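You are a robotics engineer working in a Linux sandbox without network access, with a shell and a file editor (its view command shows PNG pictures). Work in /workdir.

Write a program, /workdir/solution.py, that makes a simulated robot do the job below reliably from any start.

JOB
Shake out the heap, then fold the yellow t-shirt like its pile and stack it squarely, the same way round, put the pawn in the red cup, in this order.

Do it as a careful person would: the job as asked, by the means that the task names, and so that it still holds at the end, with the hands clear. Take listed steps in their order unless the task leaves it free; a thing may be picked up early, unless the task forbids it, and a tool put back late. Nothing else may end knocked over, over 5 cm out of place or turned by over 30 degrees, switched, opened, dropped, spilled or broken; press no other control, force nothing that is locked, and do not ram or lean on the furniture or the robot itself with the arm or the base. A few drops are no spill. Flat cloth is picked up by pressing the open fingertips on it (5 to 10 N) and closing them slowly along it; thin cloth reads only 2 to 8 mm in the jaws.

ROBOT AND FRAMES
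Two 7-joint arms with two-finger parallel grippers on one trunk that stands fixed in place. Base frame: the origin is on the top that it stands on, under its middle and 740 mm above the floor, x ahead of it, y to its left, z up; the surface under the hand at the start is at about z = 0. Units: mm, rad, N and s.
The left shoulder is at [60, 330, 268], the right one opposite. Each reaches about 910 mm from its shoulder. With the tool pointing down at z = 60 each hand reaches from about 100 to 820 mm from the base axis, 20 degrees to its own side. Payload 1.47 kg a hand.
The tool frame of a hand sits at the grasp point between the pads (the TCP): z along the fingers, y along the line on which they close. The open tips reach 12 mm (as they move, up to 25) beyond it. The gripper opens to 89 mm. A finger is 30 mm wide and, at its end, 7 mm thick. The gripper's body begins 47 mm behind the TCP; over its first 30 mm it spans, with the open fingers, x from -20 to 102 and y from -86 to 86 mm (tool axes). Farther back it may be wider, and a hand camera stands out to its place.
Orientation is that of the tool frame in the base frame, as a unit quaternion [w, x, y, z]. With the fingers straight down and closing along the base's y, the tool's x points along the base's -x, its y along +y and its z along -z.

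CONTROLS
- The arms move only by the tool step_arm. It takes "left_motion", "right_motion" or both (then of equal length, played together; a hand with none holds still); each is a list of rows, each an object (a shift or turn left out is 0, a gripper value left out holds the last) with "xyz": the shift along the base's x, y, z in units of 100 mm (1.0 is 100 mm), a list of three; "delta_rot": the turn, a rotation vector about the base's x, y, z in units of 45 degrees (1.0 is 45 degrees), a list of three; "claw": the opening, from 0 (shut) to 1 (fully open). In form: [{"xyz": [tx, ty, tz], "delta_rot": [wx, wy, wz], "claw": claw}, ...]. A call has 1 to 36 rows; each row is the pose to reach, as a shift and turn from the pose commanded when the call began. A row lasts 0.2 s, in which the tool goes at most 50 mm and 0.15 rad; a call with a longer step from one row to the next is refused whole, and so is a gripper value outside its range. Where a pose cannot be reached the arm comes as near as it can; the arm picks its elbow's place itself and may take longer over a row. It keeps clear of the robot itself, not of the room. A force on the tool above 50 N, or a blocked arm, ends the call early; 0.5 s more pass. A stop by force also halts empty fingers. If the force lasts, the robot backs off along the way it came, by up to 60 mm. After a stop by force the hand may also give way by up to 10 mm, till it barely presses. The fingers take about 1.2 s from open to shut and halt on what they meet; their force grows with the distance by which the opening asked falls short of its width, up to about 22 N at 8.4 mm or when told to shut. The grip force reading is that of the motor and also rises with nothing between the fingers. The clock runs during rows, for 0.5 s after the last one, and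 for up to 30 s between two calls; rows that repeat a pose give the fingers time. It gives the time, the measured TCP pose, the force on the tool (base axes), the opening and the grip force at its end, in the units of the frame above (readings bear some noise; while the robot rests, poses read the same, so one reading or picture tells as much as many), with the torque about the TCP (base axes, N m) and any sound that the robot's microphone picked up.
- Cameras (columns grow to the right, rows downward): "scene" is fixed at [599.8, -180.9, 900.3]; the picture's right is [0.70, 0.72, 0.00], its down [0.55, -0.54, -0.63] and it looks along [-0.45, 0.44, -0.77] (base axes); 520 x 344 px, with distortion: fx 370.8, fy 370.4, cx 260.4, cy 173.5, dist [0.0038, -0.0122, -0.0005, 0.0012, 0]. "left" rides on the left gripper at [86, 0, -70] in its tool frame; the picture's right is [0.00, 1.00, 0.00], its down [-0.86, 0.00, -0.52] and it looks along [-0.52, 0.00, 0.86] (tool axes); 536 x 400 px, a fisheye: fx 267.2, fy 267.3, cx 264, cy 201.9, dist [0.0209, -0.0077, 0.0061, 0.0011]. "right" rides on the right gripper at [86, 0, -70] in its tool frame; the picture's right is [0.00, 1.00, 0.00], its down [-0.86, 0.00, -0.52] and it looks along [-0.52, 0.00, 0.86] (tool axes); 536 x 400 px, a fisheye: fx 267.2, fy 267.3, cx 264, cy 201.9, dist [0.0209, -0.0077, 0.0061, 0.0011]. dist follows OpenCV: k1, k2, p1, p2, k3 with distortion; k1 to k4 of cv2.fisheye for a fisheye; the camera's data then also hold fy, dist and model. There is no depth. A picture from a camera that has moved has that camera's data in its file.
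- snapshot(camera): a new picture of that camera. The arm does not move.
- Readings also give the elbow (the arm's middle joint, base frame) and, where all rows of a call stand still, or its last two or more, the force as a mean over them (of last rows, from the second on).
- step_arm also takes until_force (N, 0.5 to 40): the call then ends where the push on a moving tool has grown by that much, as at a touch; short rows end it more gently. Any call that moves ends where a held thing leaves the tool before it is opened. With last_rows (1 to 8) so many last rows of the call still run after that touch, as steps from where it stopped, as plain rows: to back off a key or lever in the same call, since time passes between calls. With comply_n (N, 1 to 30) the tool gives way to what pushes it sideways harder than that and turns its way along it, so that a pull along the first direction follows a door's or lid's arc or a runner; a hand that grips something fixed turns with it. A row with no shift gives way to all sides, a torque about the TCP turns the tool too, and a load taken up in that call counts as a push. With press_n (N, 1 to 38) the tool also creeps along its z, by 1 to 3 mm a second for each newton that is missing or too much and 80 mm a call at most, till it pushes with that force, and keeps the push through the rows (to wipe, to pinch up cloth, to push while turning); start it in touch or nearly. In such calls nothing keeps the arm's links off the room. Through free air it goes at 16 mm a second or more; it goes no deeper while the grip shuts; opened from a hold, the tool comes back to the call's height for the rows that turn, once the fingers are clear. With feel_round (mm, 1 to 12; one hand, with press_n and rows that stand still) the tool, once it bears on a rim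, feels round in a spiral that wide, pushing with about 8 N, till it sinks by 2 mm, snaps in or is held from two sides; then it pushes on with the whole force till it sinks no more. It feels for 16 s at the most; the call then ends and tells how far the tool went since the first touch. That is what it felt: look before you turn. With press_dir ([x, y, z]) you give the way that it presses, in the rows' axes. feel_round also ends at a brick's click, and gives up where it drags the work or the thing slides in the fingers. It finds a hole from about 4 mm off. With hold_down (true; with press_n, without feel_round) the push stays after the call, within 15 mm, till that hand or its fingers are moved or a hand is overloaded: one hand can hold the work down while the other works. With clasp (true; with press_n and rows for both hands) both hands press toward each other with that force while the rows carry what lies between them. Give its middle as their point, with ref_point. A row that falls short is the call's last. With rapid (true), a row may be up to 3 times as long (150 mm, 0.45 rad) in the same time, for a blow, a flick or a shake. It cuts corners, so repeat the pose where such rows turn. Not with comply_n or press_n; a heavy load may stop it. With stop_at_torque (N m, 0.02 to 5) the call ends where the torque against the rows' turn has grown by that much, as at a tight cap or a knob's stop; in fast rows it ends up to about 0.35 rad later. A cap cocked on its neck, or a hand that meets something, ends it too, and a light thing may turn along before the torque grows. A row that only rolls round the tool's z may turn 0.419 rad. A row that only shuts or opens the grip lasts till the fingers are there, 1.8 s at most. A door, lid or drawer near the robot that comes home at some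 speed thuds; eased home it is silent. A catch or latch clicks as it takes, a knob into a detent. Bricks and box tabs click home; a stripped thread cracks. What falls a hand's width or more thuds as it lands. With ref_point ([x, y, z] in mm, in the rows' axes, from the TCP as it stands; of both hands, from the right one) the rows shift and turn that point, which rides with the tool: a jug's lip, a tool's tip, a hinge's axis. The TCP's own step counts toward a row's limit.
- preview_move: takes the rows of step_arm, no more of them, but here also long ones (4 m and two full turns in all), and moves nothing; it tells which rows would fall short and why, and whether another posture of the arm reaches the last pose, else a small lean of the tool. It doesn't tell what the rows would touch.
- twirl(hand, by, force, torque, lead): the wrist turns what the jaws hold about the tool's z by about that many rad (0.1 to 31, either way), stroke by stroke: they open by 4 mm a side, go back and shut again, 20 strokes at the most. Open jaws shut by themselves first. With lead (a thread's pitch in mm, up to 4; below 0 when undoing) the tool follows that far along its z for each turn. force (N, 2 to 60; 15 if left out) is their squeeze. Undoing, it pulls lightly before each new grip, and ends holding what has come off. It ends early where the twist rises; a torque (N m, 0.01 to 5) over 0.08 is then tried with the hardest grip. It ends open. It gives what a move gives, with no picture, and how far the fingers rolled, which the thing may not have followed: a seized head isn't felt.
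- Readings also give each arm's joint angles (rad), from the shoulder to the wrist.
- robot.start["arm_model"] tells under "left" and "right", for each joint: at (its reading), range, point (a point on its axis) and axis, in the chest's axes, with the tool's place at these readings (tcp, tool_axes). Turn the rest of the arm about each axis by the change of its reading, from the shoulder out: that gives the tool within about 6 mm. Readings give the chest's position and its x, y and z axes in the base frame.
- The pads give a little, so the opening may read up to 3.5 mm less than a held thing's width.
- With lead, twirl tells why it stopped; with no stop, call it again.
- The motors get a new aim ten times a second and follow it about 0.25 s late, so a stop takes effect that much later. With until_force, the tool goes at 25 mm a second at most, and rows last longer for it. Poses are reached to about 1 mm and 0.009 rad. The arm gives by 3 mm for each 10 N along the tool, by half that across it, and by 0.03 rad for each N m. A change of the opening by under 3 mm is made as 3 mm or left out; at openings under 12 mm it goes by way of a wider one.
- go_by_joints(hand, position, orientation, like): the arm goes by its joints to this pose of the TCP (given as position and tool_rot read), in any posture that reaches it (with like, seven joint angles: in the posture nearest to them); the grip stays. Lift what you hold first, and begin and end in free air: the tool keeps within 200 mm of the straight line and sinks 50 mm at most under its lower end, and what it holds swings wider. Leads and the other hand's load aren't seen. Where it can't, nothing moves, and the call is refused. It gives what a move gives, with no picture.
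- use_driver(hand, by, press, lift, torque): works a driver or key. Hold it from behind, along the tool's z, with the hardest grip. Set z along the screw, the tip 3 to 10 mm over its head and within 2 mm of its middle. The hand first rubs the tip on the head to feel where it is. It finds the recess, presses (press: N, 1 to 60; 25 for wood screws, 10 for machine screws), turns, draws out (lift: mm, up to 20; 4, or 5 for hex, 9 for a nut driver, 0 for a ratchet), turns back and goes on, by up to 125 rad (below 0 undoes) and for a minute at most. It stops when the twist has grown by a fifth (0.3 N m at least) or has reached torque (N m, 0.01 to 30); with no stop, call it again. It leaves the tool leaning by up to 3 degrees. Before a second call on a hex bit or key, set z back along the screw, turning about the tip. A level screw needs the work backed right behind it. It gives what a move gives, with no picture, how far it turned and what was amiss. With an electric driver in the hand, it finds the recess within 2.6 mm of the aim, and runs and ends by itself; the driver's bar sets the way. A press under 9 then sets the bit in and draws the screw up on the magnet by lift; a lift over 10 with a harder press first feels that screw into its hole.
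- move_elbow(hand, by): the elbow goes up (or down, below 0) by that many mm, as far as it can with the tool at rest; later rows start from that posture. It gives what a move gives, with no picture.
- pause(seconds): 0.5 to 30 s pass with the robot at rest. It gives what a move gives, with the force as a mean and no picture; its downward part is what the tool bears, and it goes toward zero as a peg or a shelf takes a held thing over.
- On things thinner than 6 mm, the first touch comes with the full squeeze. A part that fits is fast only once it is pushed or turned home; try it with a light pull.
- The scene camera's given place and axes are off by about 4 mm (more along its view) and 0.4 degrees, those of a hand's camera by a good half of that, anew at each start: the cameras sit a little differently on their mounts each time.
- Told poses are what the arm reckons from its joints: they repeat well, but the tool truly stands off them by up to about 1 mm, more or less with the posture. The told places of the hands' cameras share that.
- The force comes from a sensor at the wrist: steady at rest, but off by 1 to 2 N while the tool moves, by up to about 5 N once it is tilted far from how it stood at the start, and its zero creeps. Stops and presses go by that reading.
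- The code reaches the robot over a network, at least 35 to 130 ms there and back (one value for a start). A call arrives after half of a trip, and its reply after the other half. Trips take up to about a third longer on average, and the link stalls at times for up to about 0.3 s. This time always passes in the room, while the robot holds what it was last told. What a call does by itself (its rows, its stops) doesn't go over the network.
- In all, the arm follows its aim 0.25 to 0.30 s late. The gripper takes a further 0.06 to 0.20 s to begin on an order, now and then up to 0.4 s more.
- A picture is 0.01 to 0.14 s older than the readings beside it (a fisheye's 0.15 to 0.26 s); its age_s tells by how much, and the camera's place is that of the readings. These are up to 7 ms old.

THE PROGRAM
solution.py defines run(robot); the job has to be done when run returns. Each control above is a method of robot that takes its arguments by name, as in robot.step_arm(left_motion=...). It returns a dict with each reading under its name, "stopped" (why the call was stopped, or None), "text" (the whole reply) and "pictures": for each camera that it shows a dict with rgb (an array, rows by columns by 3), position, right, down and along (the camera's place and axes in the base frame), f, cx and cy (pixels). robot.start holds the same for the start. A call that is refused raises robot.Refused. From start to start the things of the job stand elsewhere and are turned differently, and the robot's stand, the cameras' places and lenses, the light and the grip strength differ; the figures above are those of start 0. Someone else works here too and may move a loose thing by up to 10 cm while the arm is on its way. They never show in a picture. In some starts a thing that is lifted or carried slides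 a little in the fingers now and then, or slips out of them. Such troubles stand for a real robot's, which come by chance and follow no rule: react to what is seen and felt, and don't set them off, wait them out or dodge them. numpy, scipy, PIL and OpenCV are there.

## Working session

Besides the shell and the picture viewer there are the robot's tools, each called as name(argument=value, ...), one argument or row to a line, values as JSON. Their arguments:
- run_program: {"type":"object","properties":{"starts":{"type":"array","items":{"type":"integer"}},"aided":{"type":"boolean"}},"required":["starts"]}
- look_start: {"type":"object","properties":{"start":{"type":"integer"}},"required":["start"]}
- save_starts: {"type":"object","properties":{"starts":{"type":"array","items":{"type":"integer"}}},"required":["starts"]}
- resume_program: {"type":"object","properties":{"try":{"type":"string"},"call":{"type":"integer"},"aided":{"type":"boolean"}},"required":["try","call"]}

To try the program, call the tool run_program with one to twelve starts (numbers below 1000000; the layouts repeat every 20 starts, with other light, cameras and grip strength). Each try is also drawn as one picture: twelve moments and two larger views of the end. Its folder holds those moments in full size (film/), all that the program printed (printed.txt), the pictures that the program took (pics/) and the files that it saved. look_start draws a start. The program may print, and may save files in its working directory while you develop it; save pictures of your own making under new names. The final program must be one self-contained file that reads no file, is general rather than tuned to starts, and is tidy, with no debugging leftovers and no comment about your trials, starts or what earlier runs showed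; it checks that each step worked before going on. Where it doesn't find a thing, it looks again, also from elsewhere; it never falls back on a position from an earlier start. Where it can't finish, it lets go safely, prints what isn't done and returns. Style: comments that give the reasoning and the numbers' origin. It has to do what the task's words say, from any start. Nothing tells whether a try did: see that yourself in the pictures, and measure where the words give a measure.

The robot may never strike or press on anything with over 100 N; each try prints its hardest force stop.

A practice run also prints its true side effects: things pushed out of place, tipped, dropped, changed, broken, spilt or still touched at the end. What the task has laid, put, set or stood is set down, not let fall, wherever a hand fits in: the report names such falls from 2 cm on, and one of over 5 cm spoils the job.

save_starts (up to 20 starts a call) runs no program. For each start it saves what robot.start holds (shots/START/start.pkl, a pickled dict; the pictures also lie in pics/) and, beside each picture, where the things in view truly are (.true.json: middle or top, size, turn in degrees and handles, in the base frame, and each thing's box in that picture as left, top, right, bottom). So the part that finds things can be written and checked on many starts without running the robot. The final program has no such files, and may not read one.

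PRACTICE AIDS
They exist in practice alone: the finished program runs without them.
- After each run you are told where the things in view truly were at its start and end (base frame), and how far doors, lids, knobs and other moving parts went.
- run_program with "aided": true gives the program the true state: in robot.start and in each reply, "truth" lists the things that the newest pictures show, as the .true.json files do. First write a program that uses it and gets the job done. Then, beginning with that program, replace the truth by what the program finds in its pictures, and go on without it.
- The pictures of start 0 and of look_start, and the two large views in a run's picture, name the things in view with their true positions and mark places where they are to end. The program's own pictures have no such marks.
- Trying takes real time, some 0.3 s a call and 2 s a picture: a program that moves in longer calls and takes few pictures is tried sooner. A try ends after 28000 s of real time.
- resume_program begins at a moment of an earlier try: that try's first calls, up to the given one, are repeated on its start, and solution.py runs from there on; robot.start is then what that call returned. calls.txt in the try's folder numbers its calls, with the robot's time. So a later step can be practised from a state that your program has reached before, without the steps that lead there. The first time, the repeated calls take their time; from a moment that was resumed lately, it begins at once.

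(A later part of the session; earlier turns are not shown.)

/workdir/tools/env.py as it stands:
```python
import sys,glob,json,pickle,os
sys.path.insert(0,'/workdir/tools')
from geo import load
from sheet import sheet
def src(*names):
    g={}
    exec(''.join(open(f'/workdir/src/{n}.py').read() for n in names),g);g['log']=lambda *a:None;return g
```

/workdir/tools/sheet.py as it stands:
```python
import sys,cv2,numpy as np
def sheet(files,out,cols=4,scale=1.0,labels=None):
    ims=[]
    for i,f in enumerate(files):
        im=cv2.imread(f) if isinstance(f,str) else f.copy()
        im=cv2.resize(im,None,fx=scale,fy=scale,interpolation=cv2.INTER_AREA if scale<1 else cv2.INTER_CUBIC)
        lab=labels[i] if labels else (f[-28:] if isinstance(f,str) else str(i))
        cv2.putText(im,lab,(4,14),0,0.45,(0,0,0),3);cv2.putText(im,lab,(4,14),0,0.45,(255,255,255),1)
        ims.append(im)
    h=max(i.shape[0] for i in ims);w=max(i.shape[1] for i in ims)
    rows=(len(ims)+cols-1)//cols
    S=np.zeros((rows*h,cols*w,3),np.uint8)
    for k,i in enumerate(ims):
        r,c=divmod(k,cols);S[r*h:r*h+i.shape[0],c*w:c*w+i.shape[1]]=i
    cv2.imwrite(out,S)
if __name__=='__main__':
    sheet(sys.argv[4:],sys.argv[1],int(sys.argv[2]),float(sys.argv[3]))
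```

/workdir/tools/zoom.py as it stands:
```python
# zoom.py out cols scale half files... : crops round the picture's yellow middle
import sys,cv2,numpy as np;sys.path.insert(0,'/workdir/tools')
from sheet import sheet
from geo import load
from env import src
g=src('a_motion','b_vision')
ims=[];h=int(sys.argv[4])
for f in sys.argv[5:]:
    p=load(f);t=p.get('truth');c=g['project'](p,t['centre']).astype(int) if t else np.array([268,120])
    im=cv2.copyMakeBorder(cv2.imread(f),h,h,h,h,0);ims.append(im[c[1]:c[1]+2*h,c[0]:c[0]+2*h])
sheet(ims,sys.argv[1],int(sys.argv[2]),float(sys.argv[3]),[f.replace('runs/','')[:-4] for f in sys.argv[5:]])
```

View /workdir/view/placed25.png

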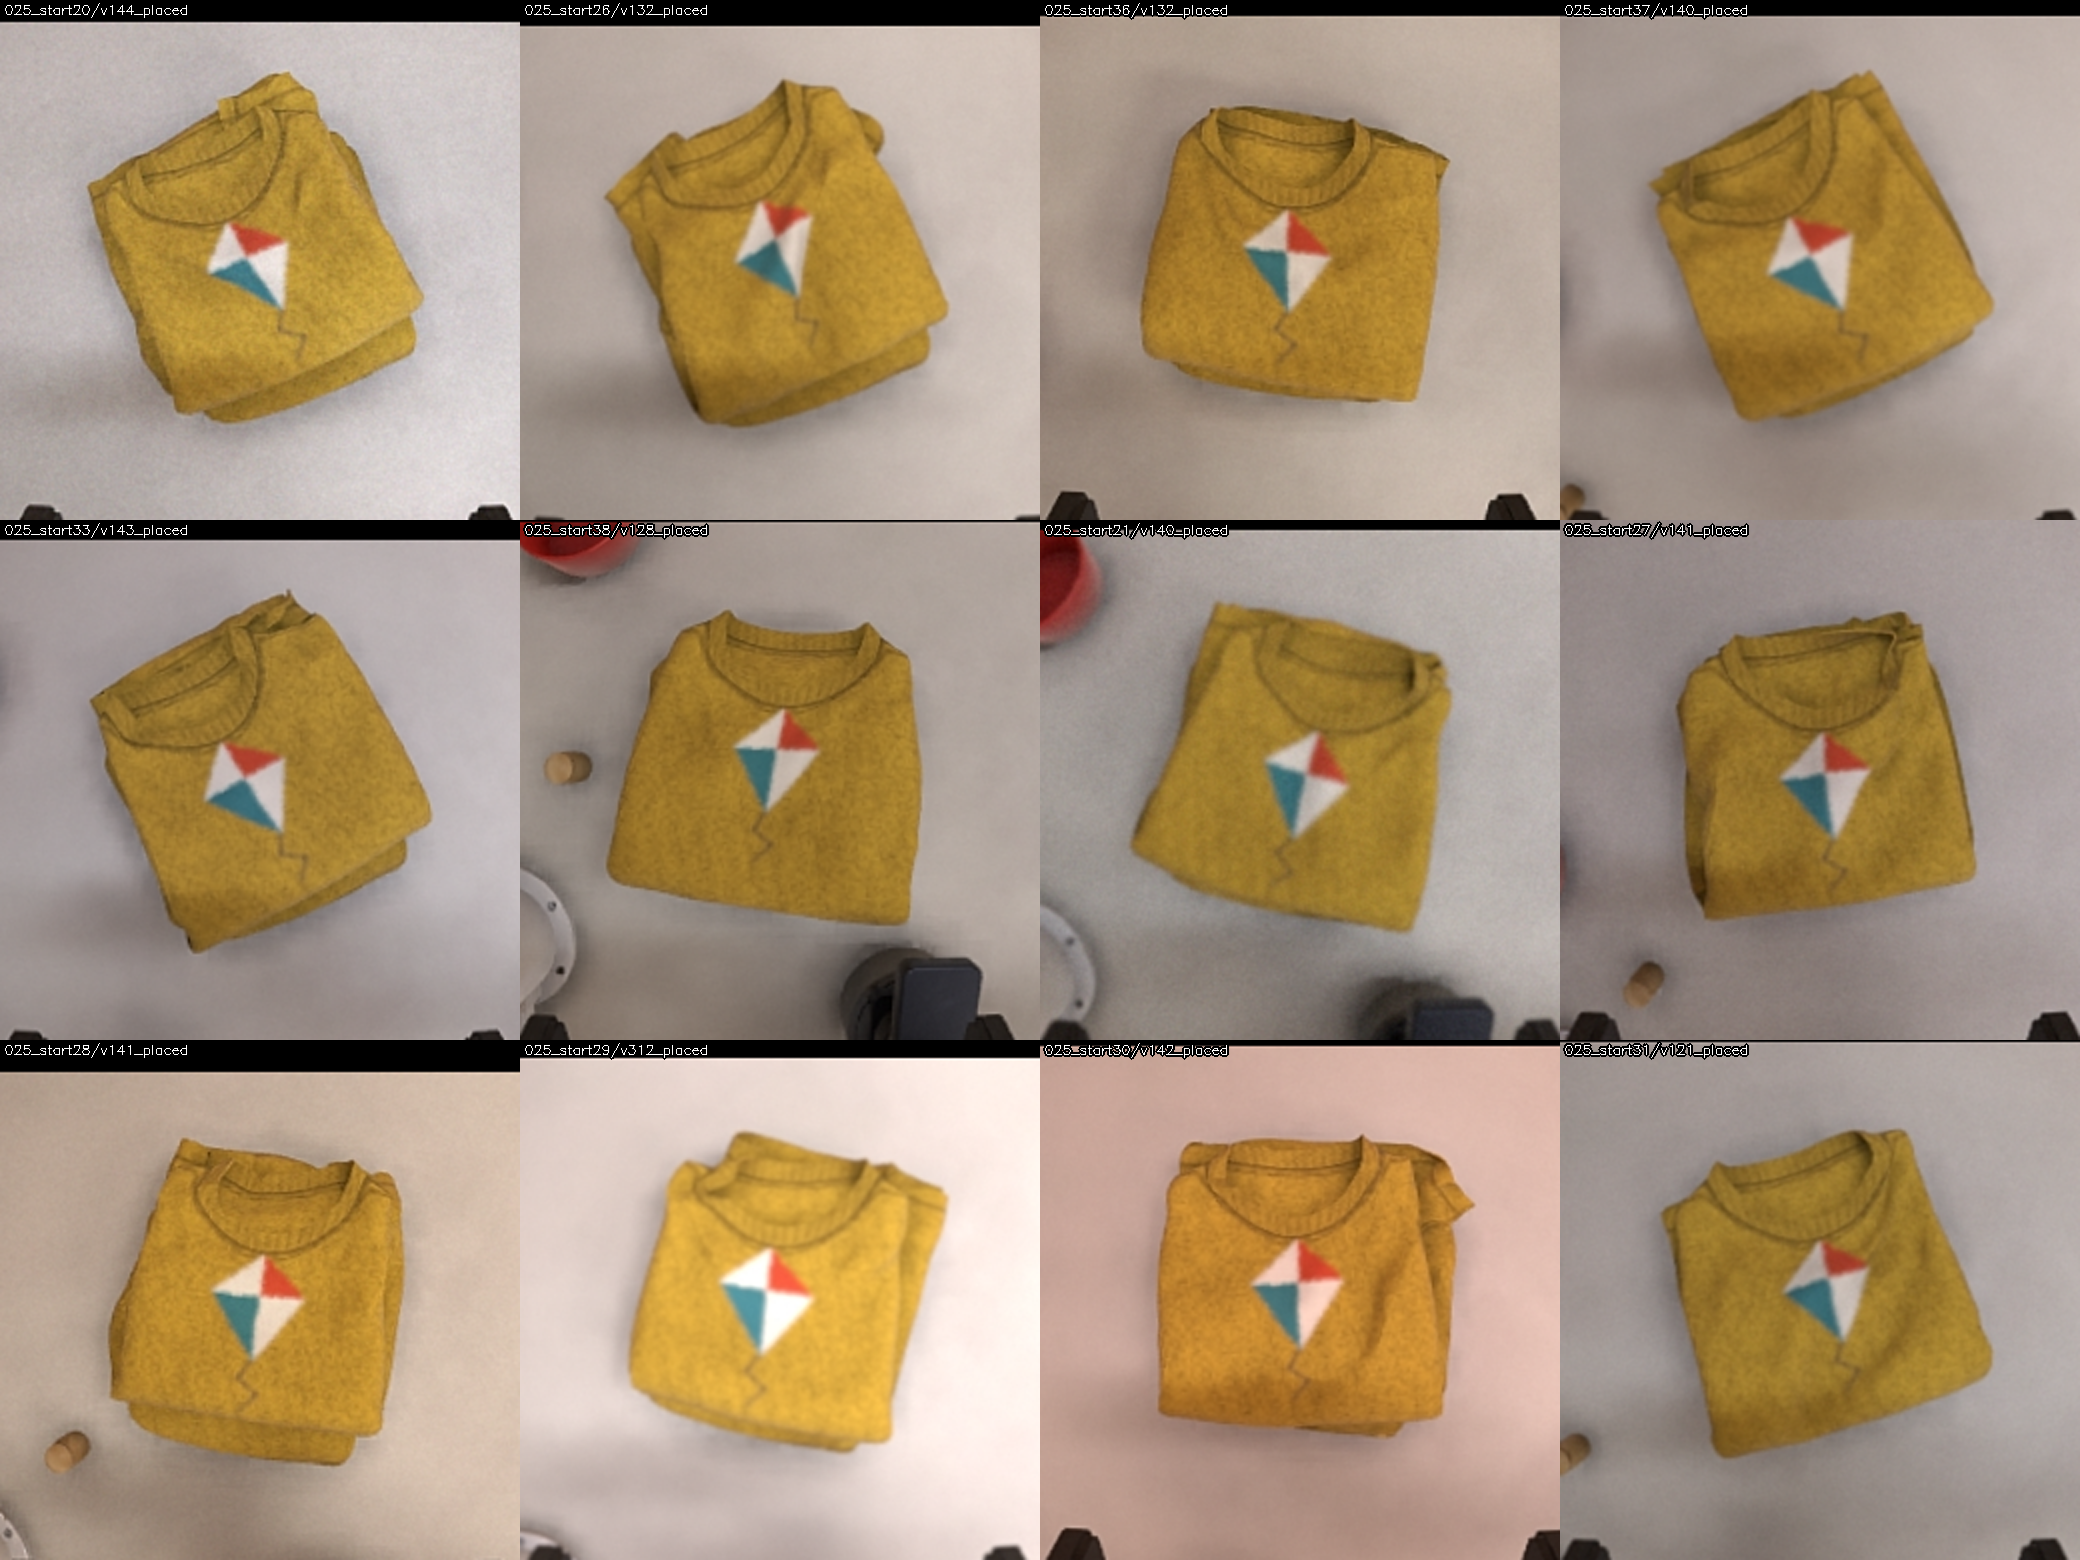

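View /workdir/view/packet25.png

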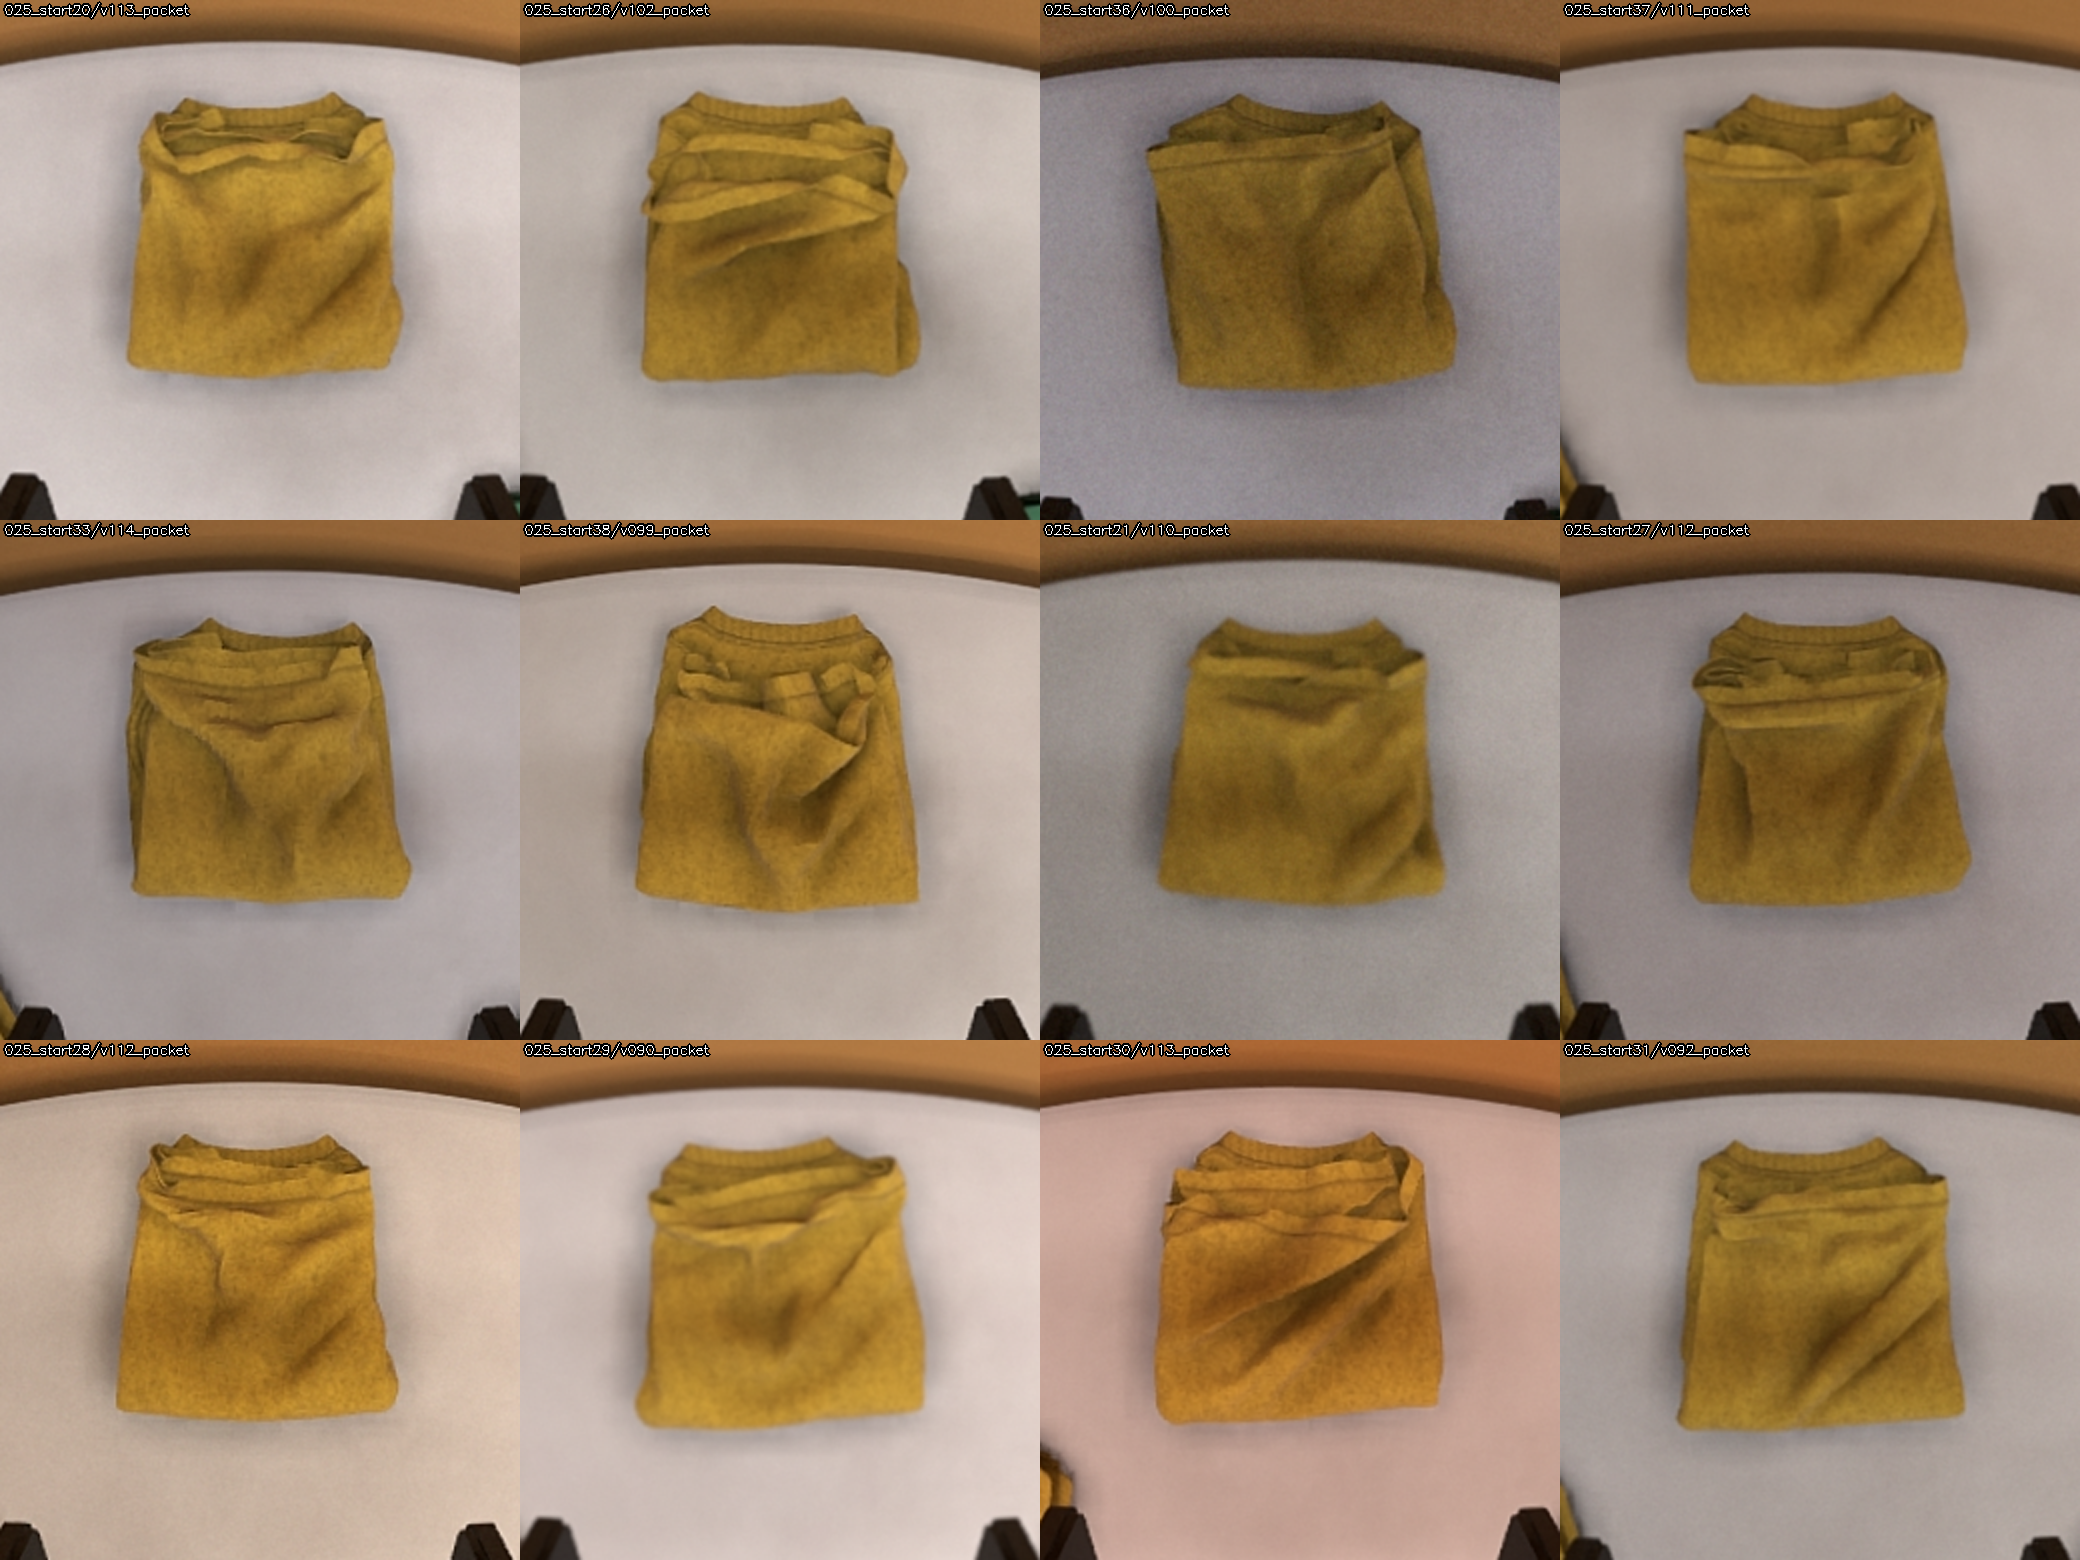

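```bash
cd /workdir; for s in 20 26 36 37 33 38 21 27 28 29 30 31; do echo "== $s"; grep -E "^(strip|fold_in)" runs/025_start$s/log.txt | cut -c1-220 | sed 's/fold_in//' | tr '\n' ' ' | sed 's/strip/\nstrip/g' | cut -c1-230; echo; done; python3 tools/zoom.py view/strip25.png 4 1.6 150 $(for s in 20 26 36 37 33 38 21 27 28 29 30 31; do ls runs/025_start$s/v*_strip.png | head -1; done); python3 tools/zoom.py view/side25.png 4 1.6 150 $(for s in 20 26 36 37 33 38 21 27 28 29 30 31; do ls runs/025_start$s/v*_side.png | head -1; done)
```

```text
== 20
 1 55 edge 143.67  -1 55 edge 142.32  1 275 edge 154.66  -1 275 edge 161.41 
strip [186, 382] half 88.41 [84, 84, 86, 88, 90, 90, 90, 90, 90, 88, 84, 81, 81, 77, 71, 71] [91, 88, 88, 90, 94, 94, 94, 90, 88, 86, 86, 84, 81, 81, 77, 73] neck [-3, 363] 

== 26
 1 55 edge 147.0  -1 55 edge 143.44  1 275 edge 155.46  -1 275 edge 169.13 
strip [181, 376] half 87.99 [106, 106, 93, 91, 93, 96, 97, 98, 97, 96, 94, 93, 90, 89, 84, 79] [70, 71, 72, 72, 74, 79, 80, 80, 79, 78, 75, 74, 73, 72, 71, 66] neck [-3, 363] 
strip [180, 378] half 87.99 [98, 100, 89, 91, 92, 95, 97, 98, 97, 96, 95, 93, 92, 89, 84, 79] [71, 71, 72, 71, 74, 77, 80, 80, 79, 78, 75, 74, 73, 72, 71, 66] neck [-3, 363] 

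== 36
 1 55 edge 146.17  -1 55 edge 144.3  1 275 edge 158.09  -1 275 edge 172.04 
strip [189, 396] half 89.61 [82, 84, 86, 87, 89, 89, 90, 92, 93, 95, 97, 98, 100, 103, 103, 101] [90, 90, 91, 91, 93, 94, 94, 92, 91, 91, 89, 88, 86, 84, 83, 77] neck [-3, 367] 

== 37
 1 55 edge 146.06  -1 55 edge 144.24  1 275 edge 153.82  -1 275 edge 168.6 
strip [192, 385] half 89.04 [83, 84, 86, 87, 89, 91, 90, 90, 90, 89, 89, 86, 84, 82, 77, 75] [90, 90, 95, 97, 99, 100, 100, 96, 94, 91, 90, 88, 88, 86, 85, 81] neck [-2, 361] 

== 33
 1 55 edge 142.0  -1 55 edge 142.05  1 275 edge 148.83  -1 275 edge 165.19 
strip [192, 385] half 88.57 [80, 80, 84, 86, 90, 92, 94, 94, 97, 97, 97, 97, 97, 97, 97, 95] [84, 84, 84, 88, 92, 94, 96, 94, 92, 87, 85, 81, 79, 77, 75, 73] neck [-5, 364] 

== 38
 1 55 edge 142.08  -1 55 edge 141.98  1 275 edge 168.64  -1 275 edge 157.3 
strip [196, 378] half 88.97 [82, 84, 86, 90, 92, 94, 95, 97, 99, 101, 103, 101, 101, 99, 93, 84] [78, 78, 80, 80, 84, 88, 91, 91, 91, 91, 89, 87, 83, 79, 78, 74] neck [-6, 364] 
strip [186, 378] half 88.97 [82, 84, 86, 88, 92, 94, 94, 93, 93, 93, 93, 91, 93, 91, 87, 80] [78, 78, 80, 80, 84, 90, 91, 91, 91, 91, 89, 87, 83, 79, 78, 74] neck [-6, 364] 

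== 21
 1 55 edge 145.57  -1 55 edge 142.79  1 275 edge 167.94  -1 275 edge 172.25 
strip [184, 380] half 88.28 [80, 83, 85, 87, 90, 92, 92, 92, 91, 89, 89, 86, 84, 78, 73, 71] [82, 83, 83, 81, 88, 88, 90, 91, 91, 91, 89, 88, 86, 82, 79, 73] neck [-3, 356] 

== 27
 1 55 edge 144.66  -1 55 edge 141.44  1 275 edge 163.71  -1 275 edge 176.3 
strip [192, 383] half 88.73 [79, 81, 85, 86, 88, 90, 90, 90, 88, 88, 86, 86, 84, 82, 80, 75] [89, 89, 89, 96, 100, 100, 98, 96, 92, 90, 86, 82, 78, 80, 81, 81] neck [3, 371] 

== 28
 1 55 edge 144.36  -1 55 edge 141.86  1 275 edge 166.89  -1 275 edge 169.44 
strip [190, 386] half 88.75 [80, 84, 89, 91, 90, 90, 89, 89, 89, 87, 84, 82, 81, 77, 75, 72] [86, 86, 93, 95, 95, 96, 94, 92, 91, 87, 84, 84, 82, 79, 77, 74] neck [0, 362] 

== 29
 1 55 edge 145.77  -1 55 edge 142.29  1 275 edge 175.11  -1 275 edge 166.93 
strip [199, 374] half 88.29 [84, 86, 86, 84, 88, 94, 97, 97, 95, 93, 91, 91, 89, 87, 83, 79] [94, 94, 98, 100, 100, 100, 97, 93, 93, 91, 89, 87, 85, 83, 81, 75] neck [10, 365]  1 55 edge 144.58  -1 55 edge 141.6  1 275 edge 171.32
strip [188, 377] half 88.15 [82, 85, 87, 90, 92, 95, 96, 96, 92, 89, 88, 86, 83, 79, 73, 73] [76, 78, 79, 84, 90, 91, 91, 88, 86, 83, 83, 82, 81, 81, 78, 76] neck [-7, 365] 

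== 30
 1 55 edge 142.51  -1 55 edge 144.02  1 275 edge 172.69  -1 275 edge 165.41 
strip [198, 388] half 89.25 [84, 86, 91, 93, 94, 96, 96, 95, 93, 92, 92, 91, 91, 89, 86, 82] [92, 92, 95, 99, 100, 100, 98, 96, 93, 91, 88, 88, 86, 83, 83, 80] neck [6, 361] 

== 31
 1 55 edge 145.08  -1 55 edge 143.43  1 275 edge 180.16  -1 275 edge 165.48 
strip [196, 386] half 89.32 [83, 85, 88, 92, 95, 97, 99, 99, 98, 96, 93, 93, 89, 88, 84, 79] [85, 85, 86, 88, 93, 95, 95, 94, 92, 92, 91, 89, 86, 86, 82, 77] neck [1, 369] 
```

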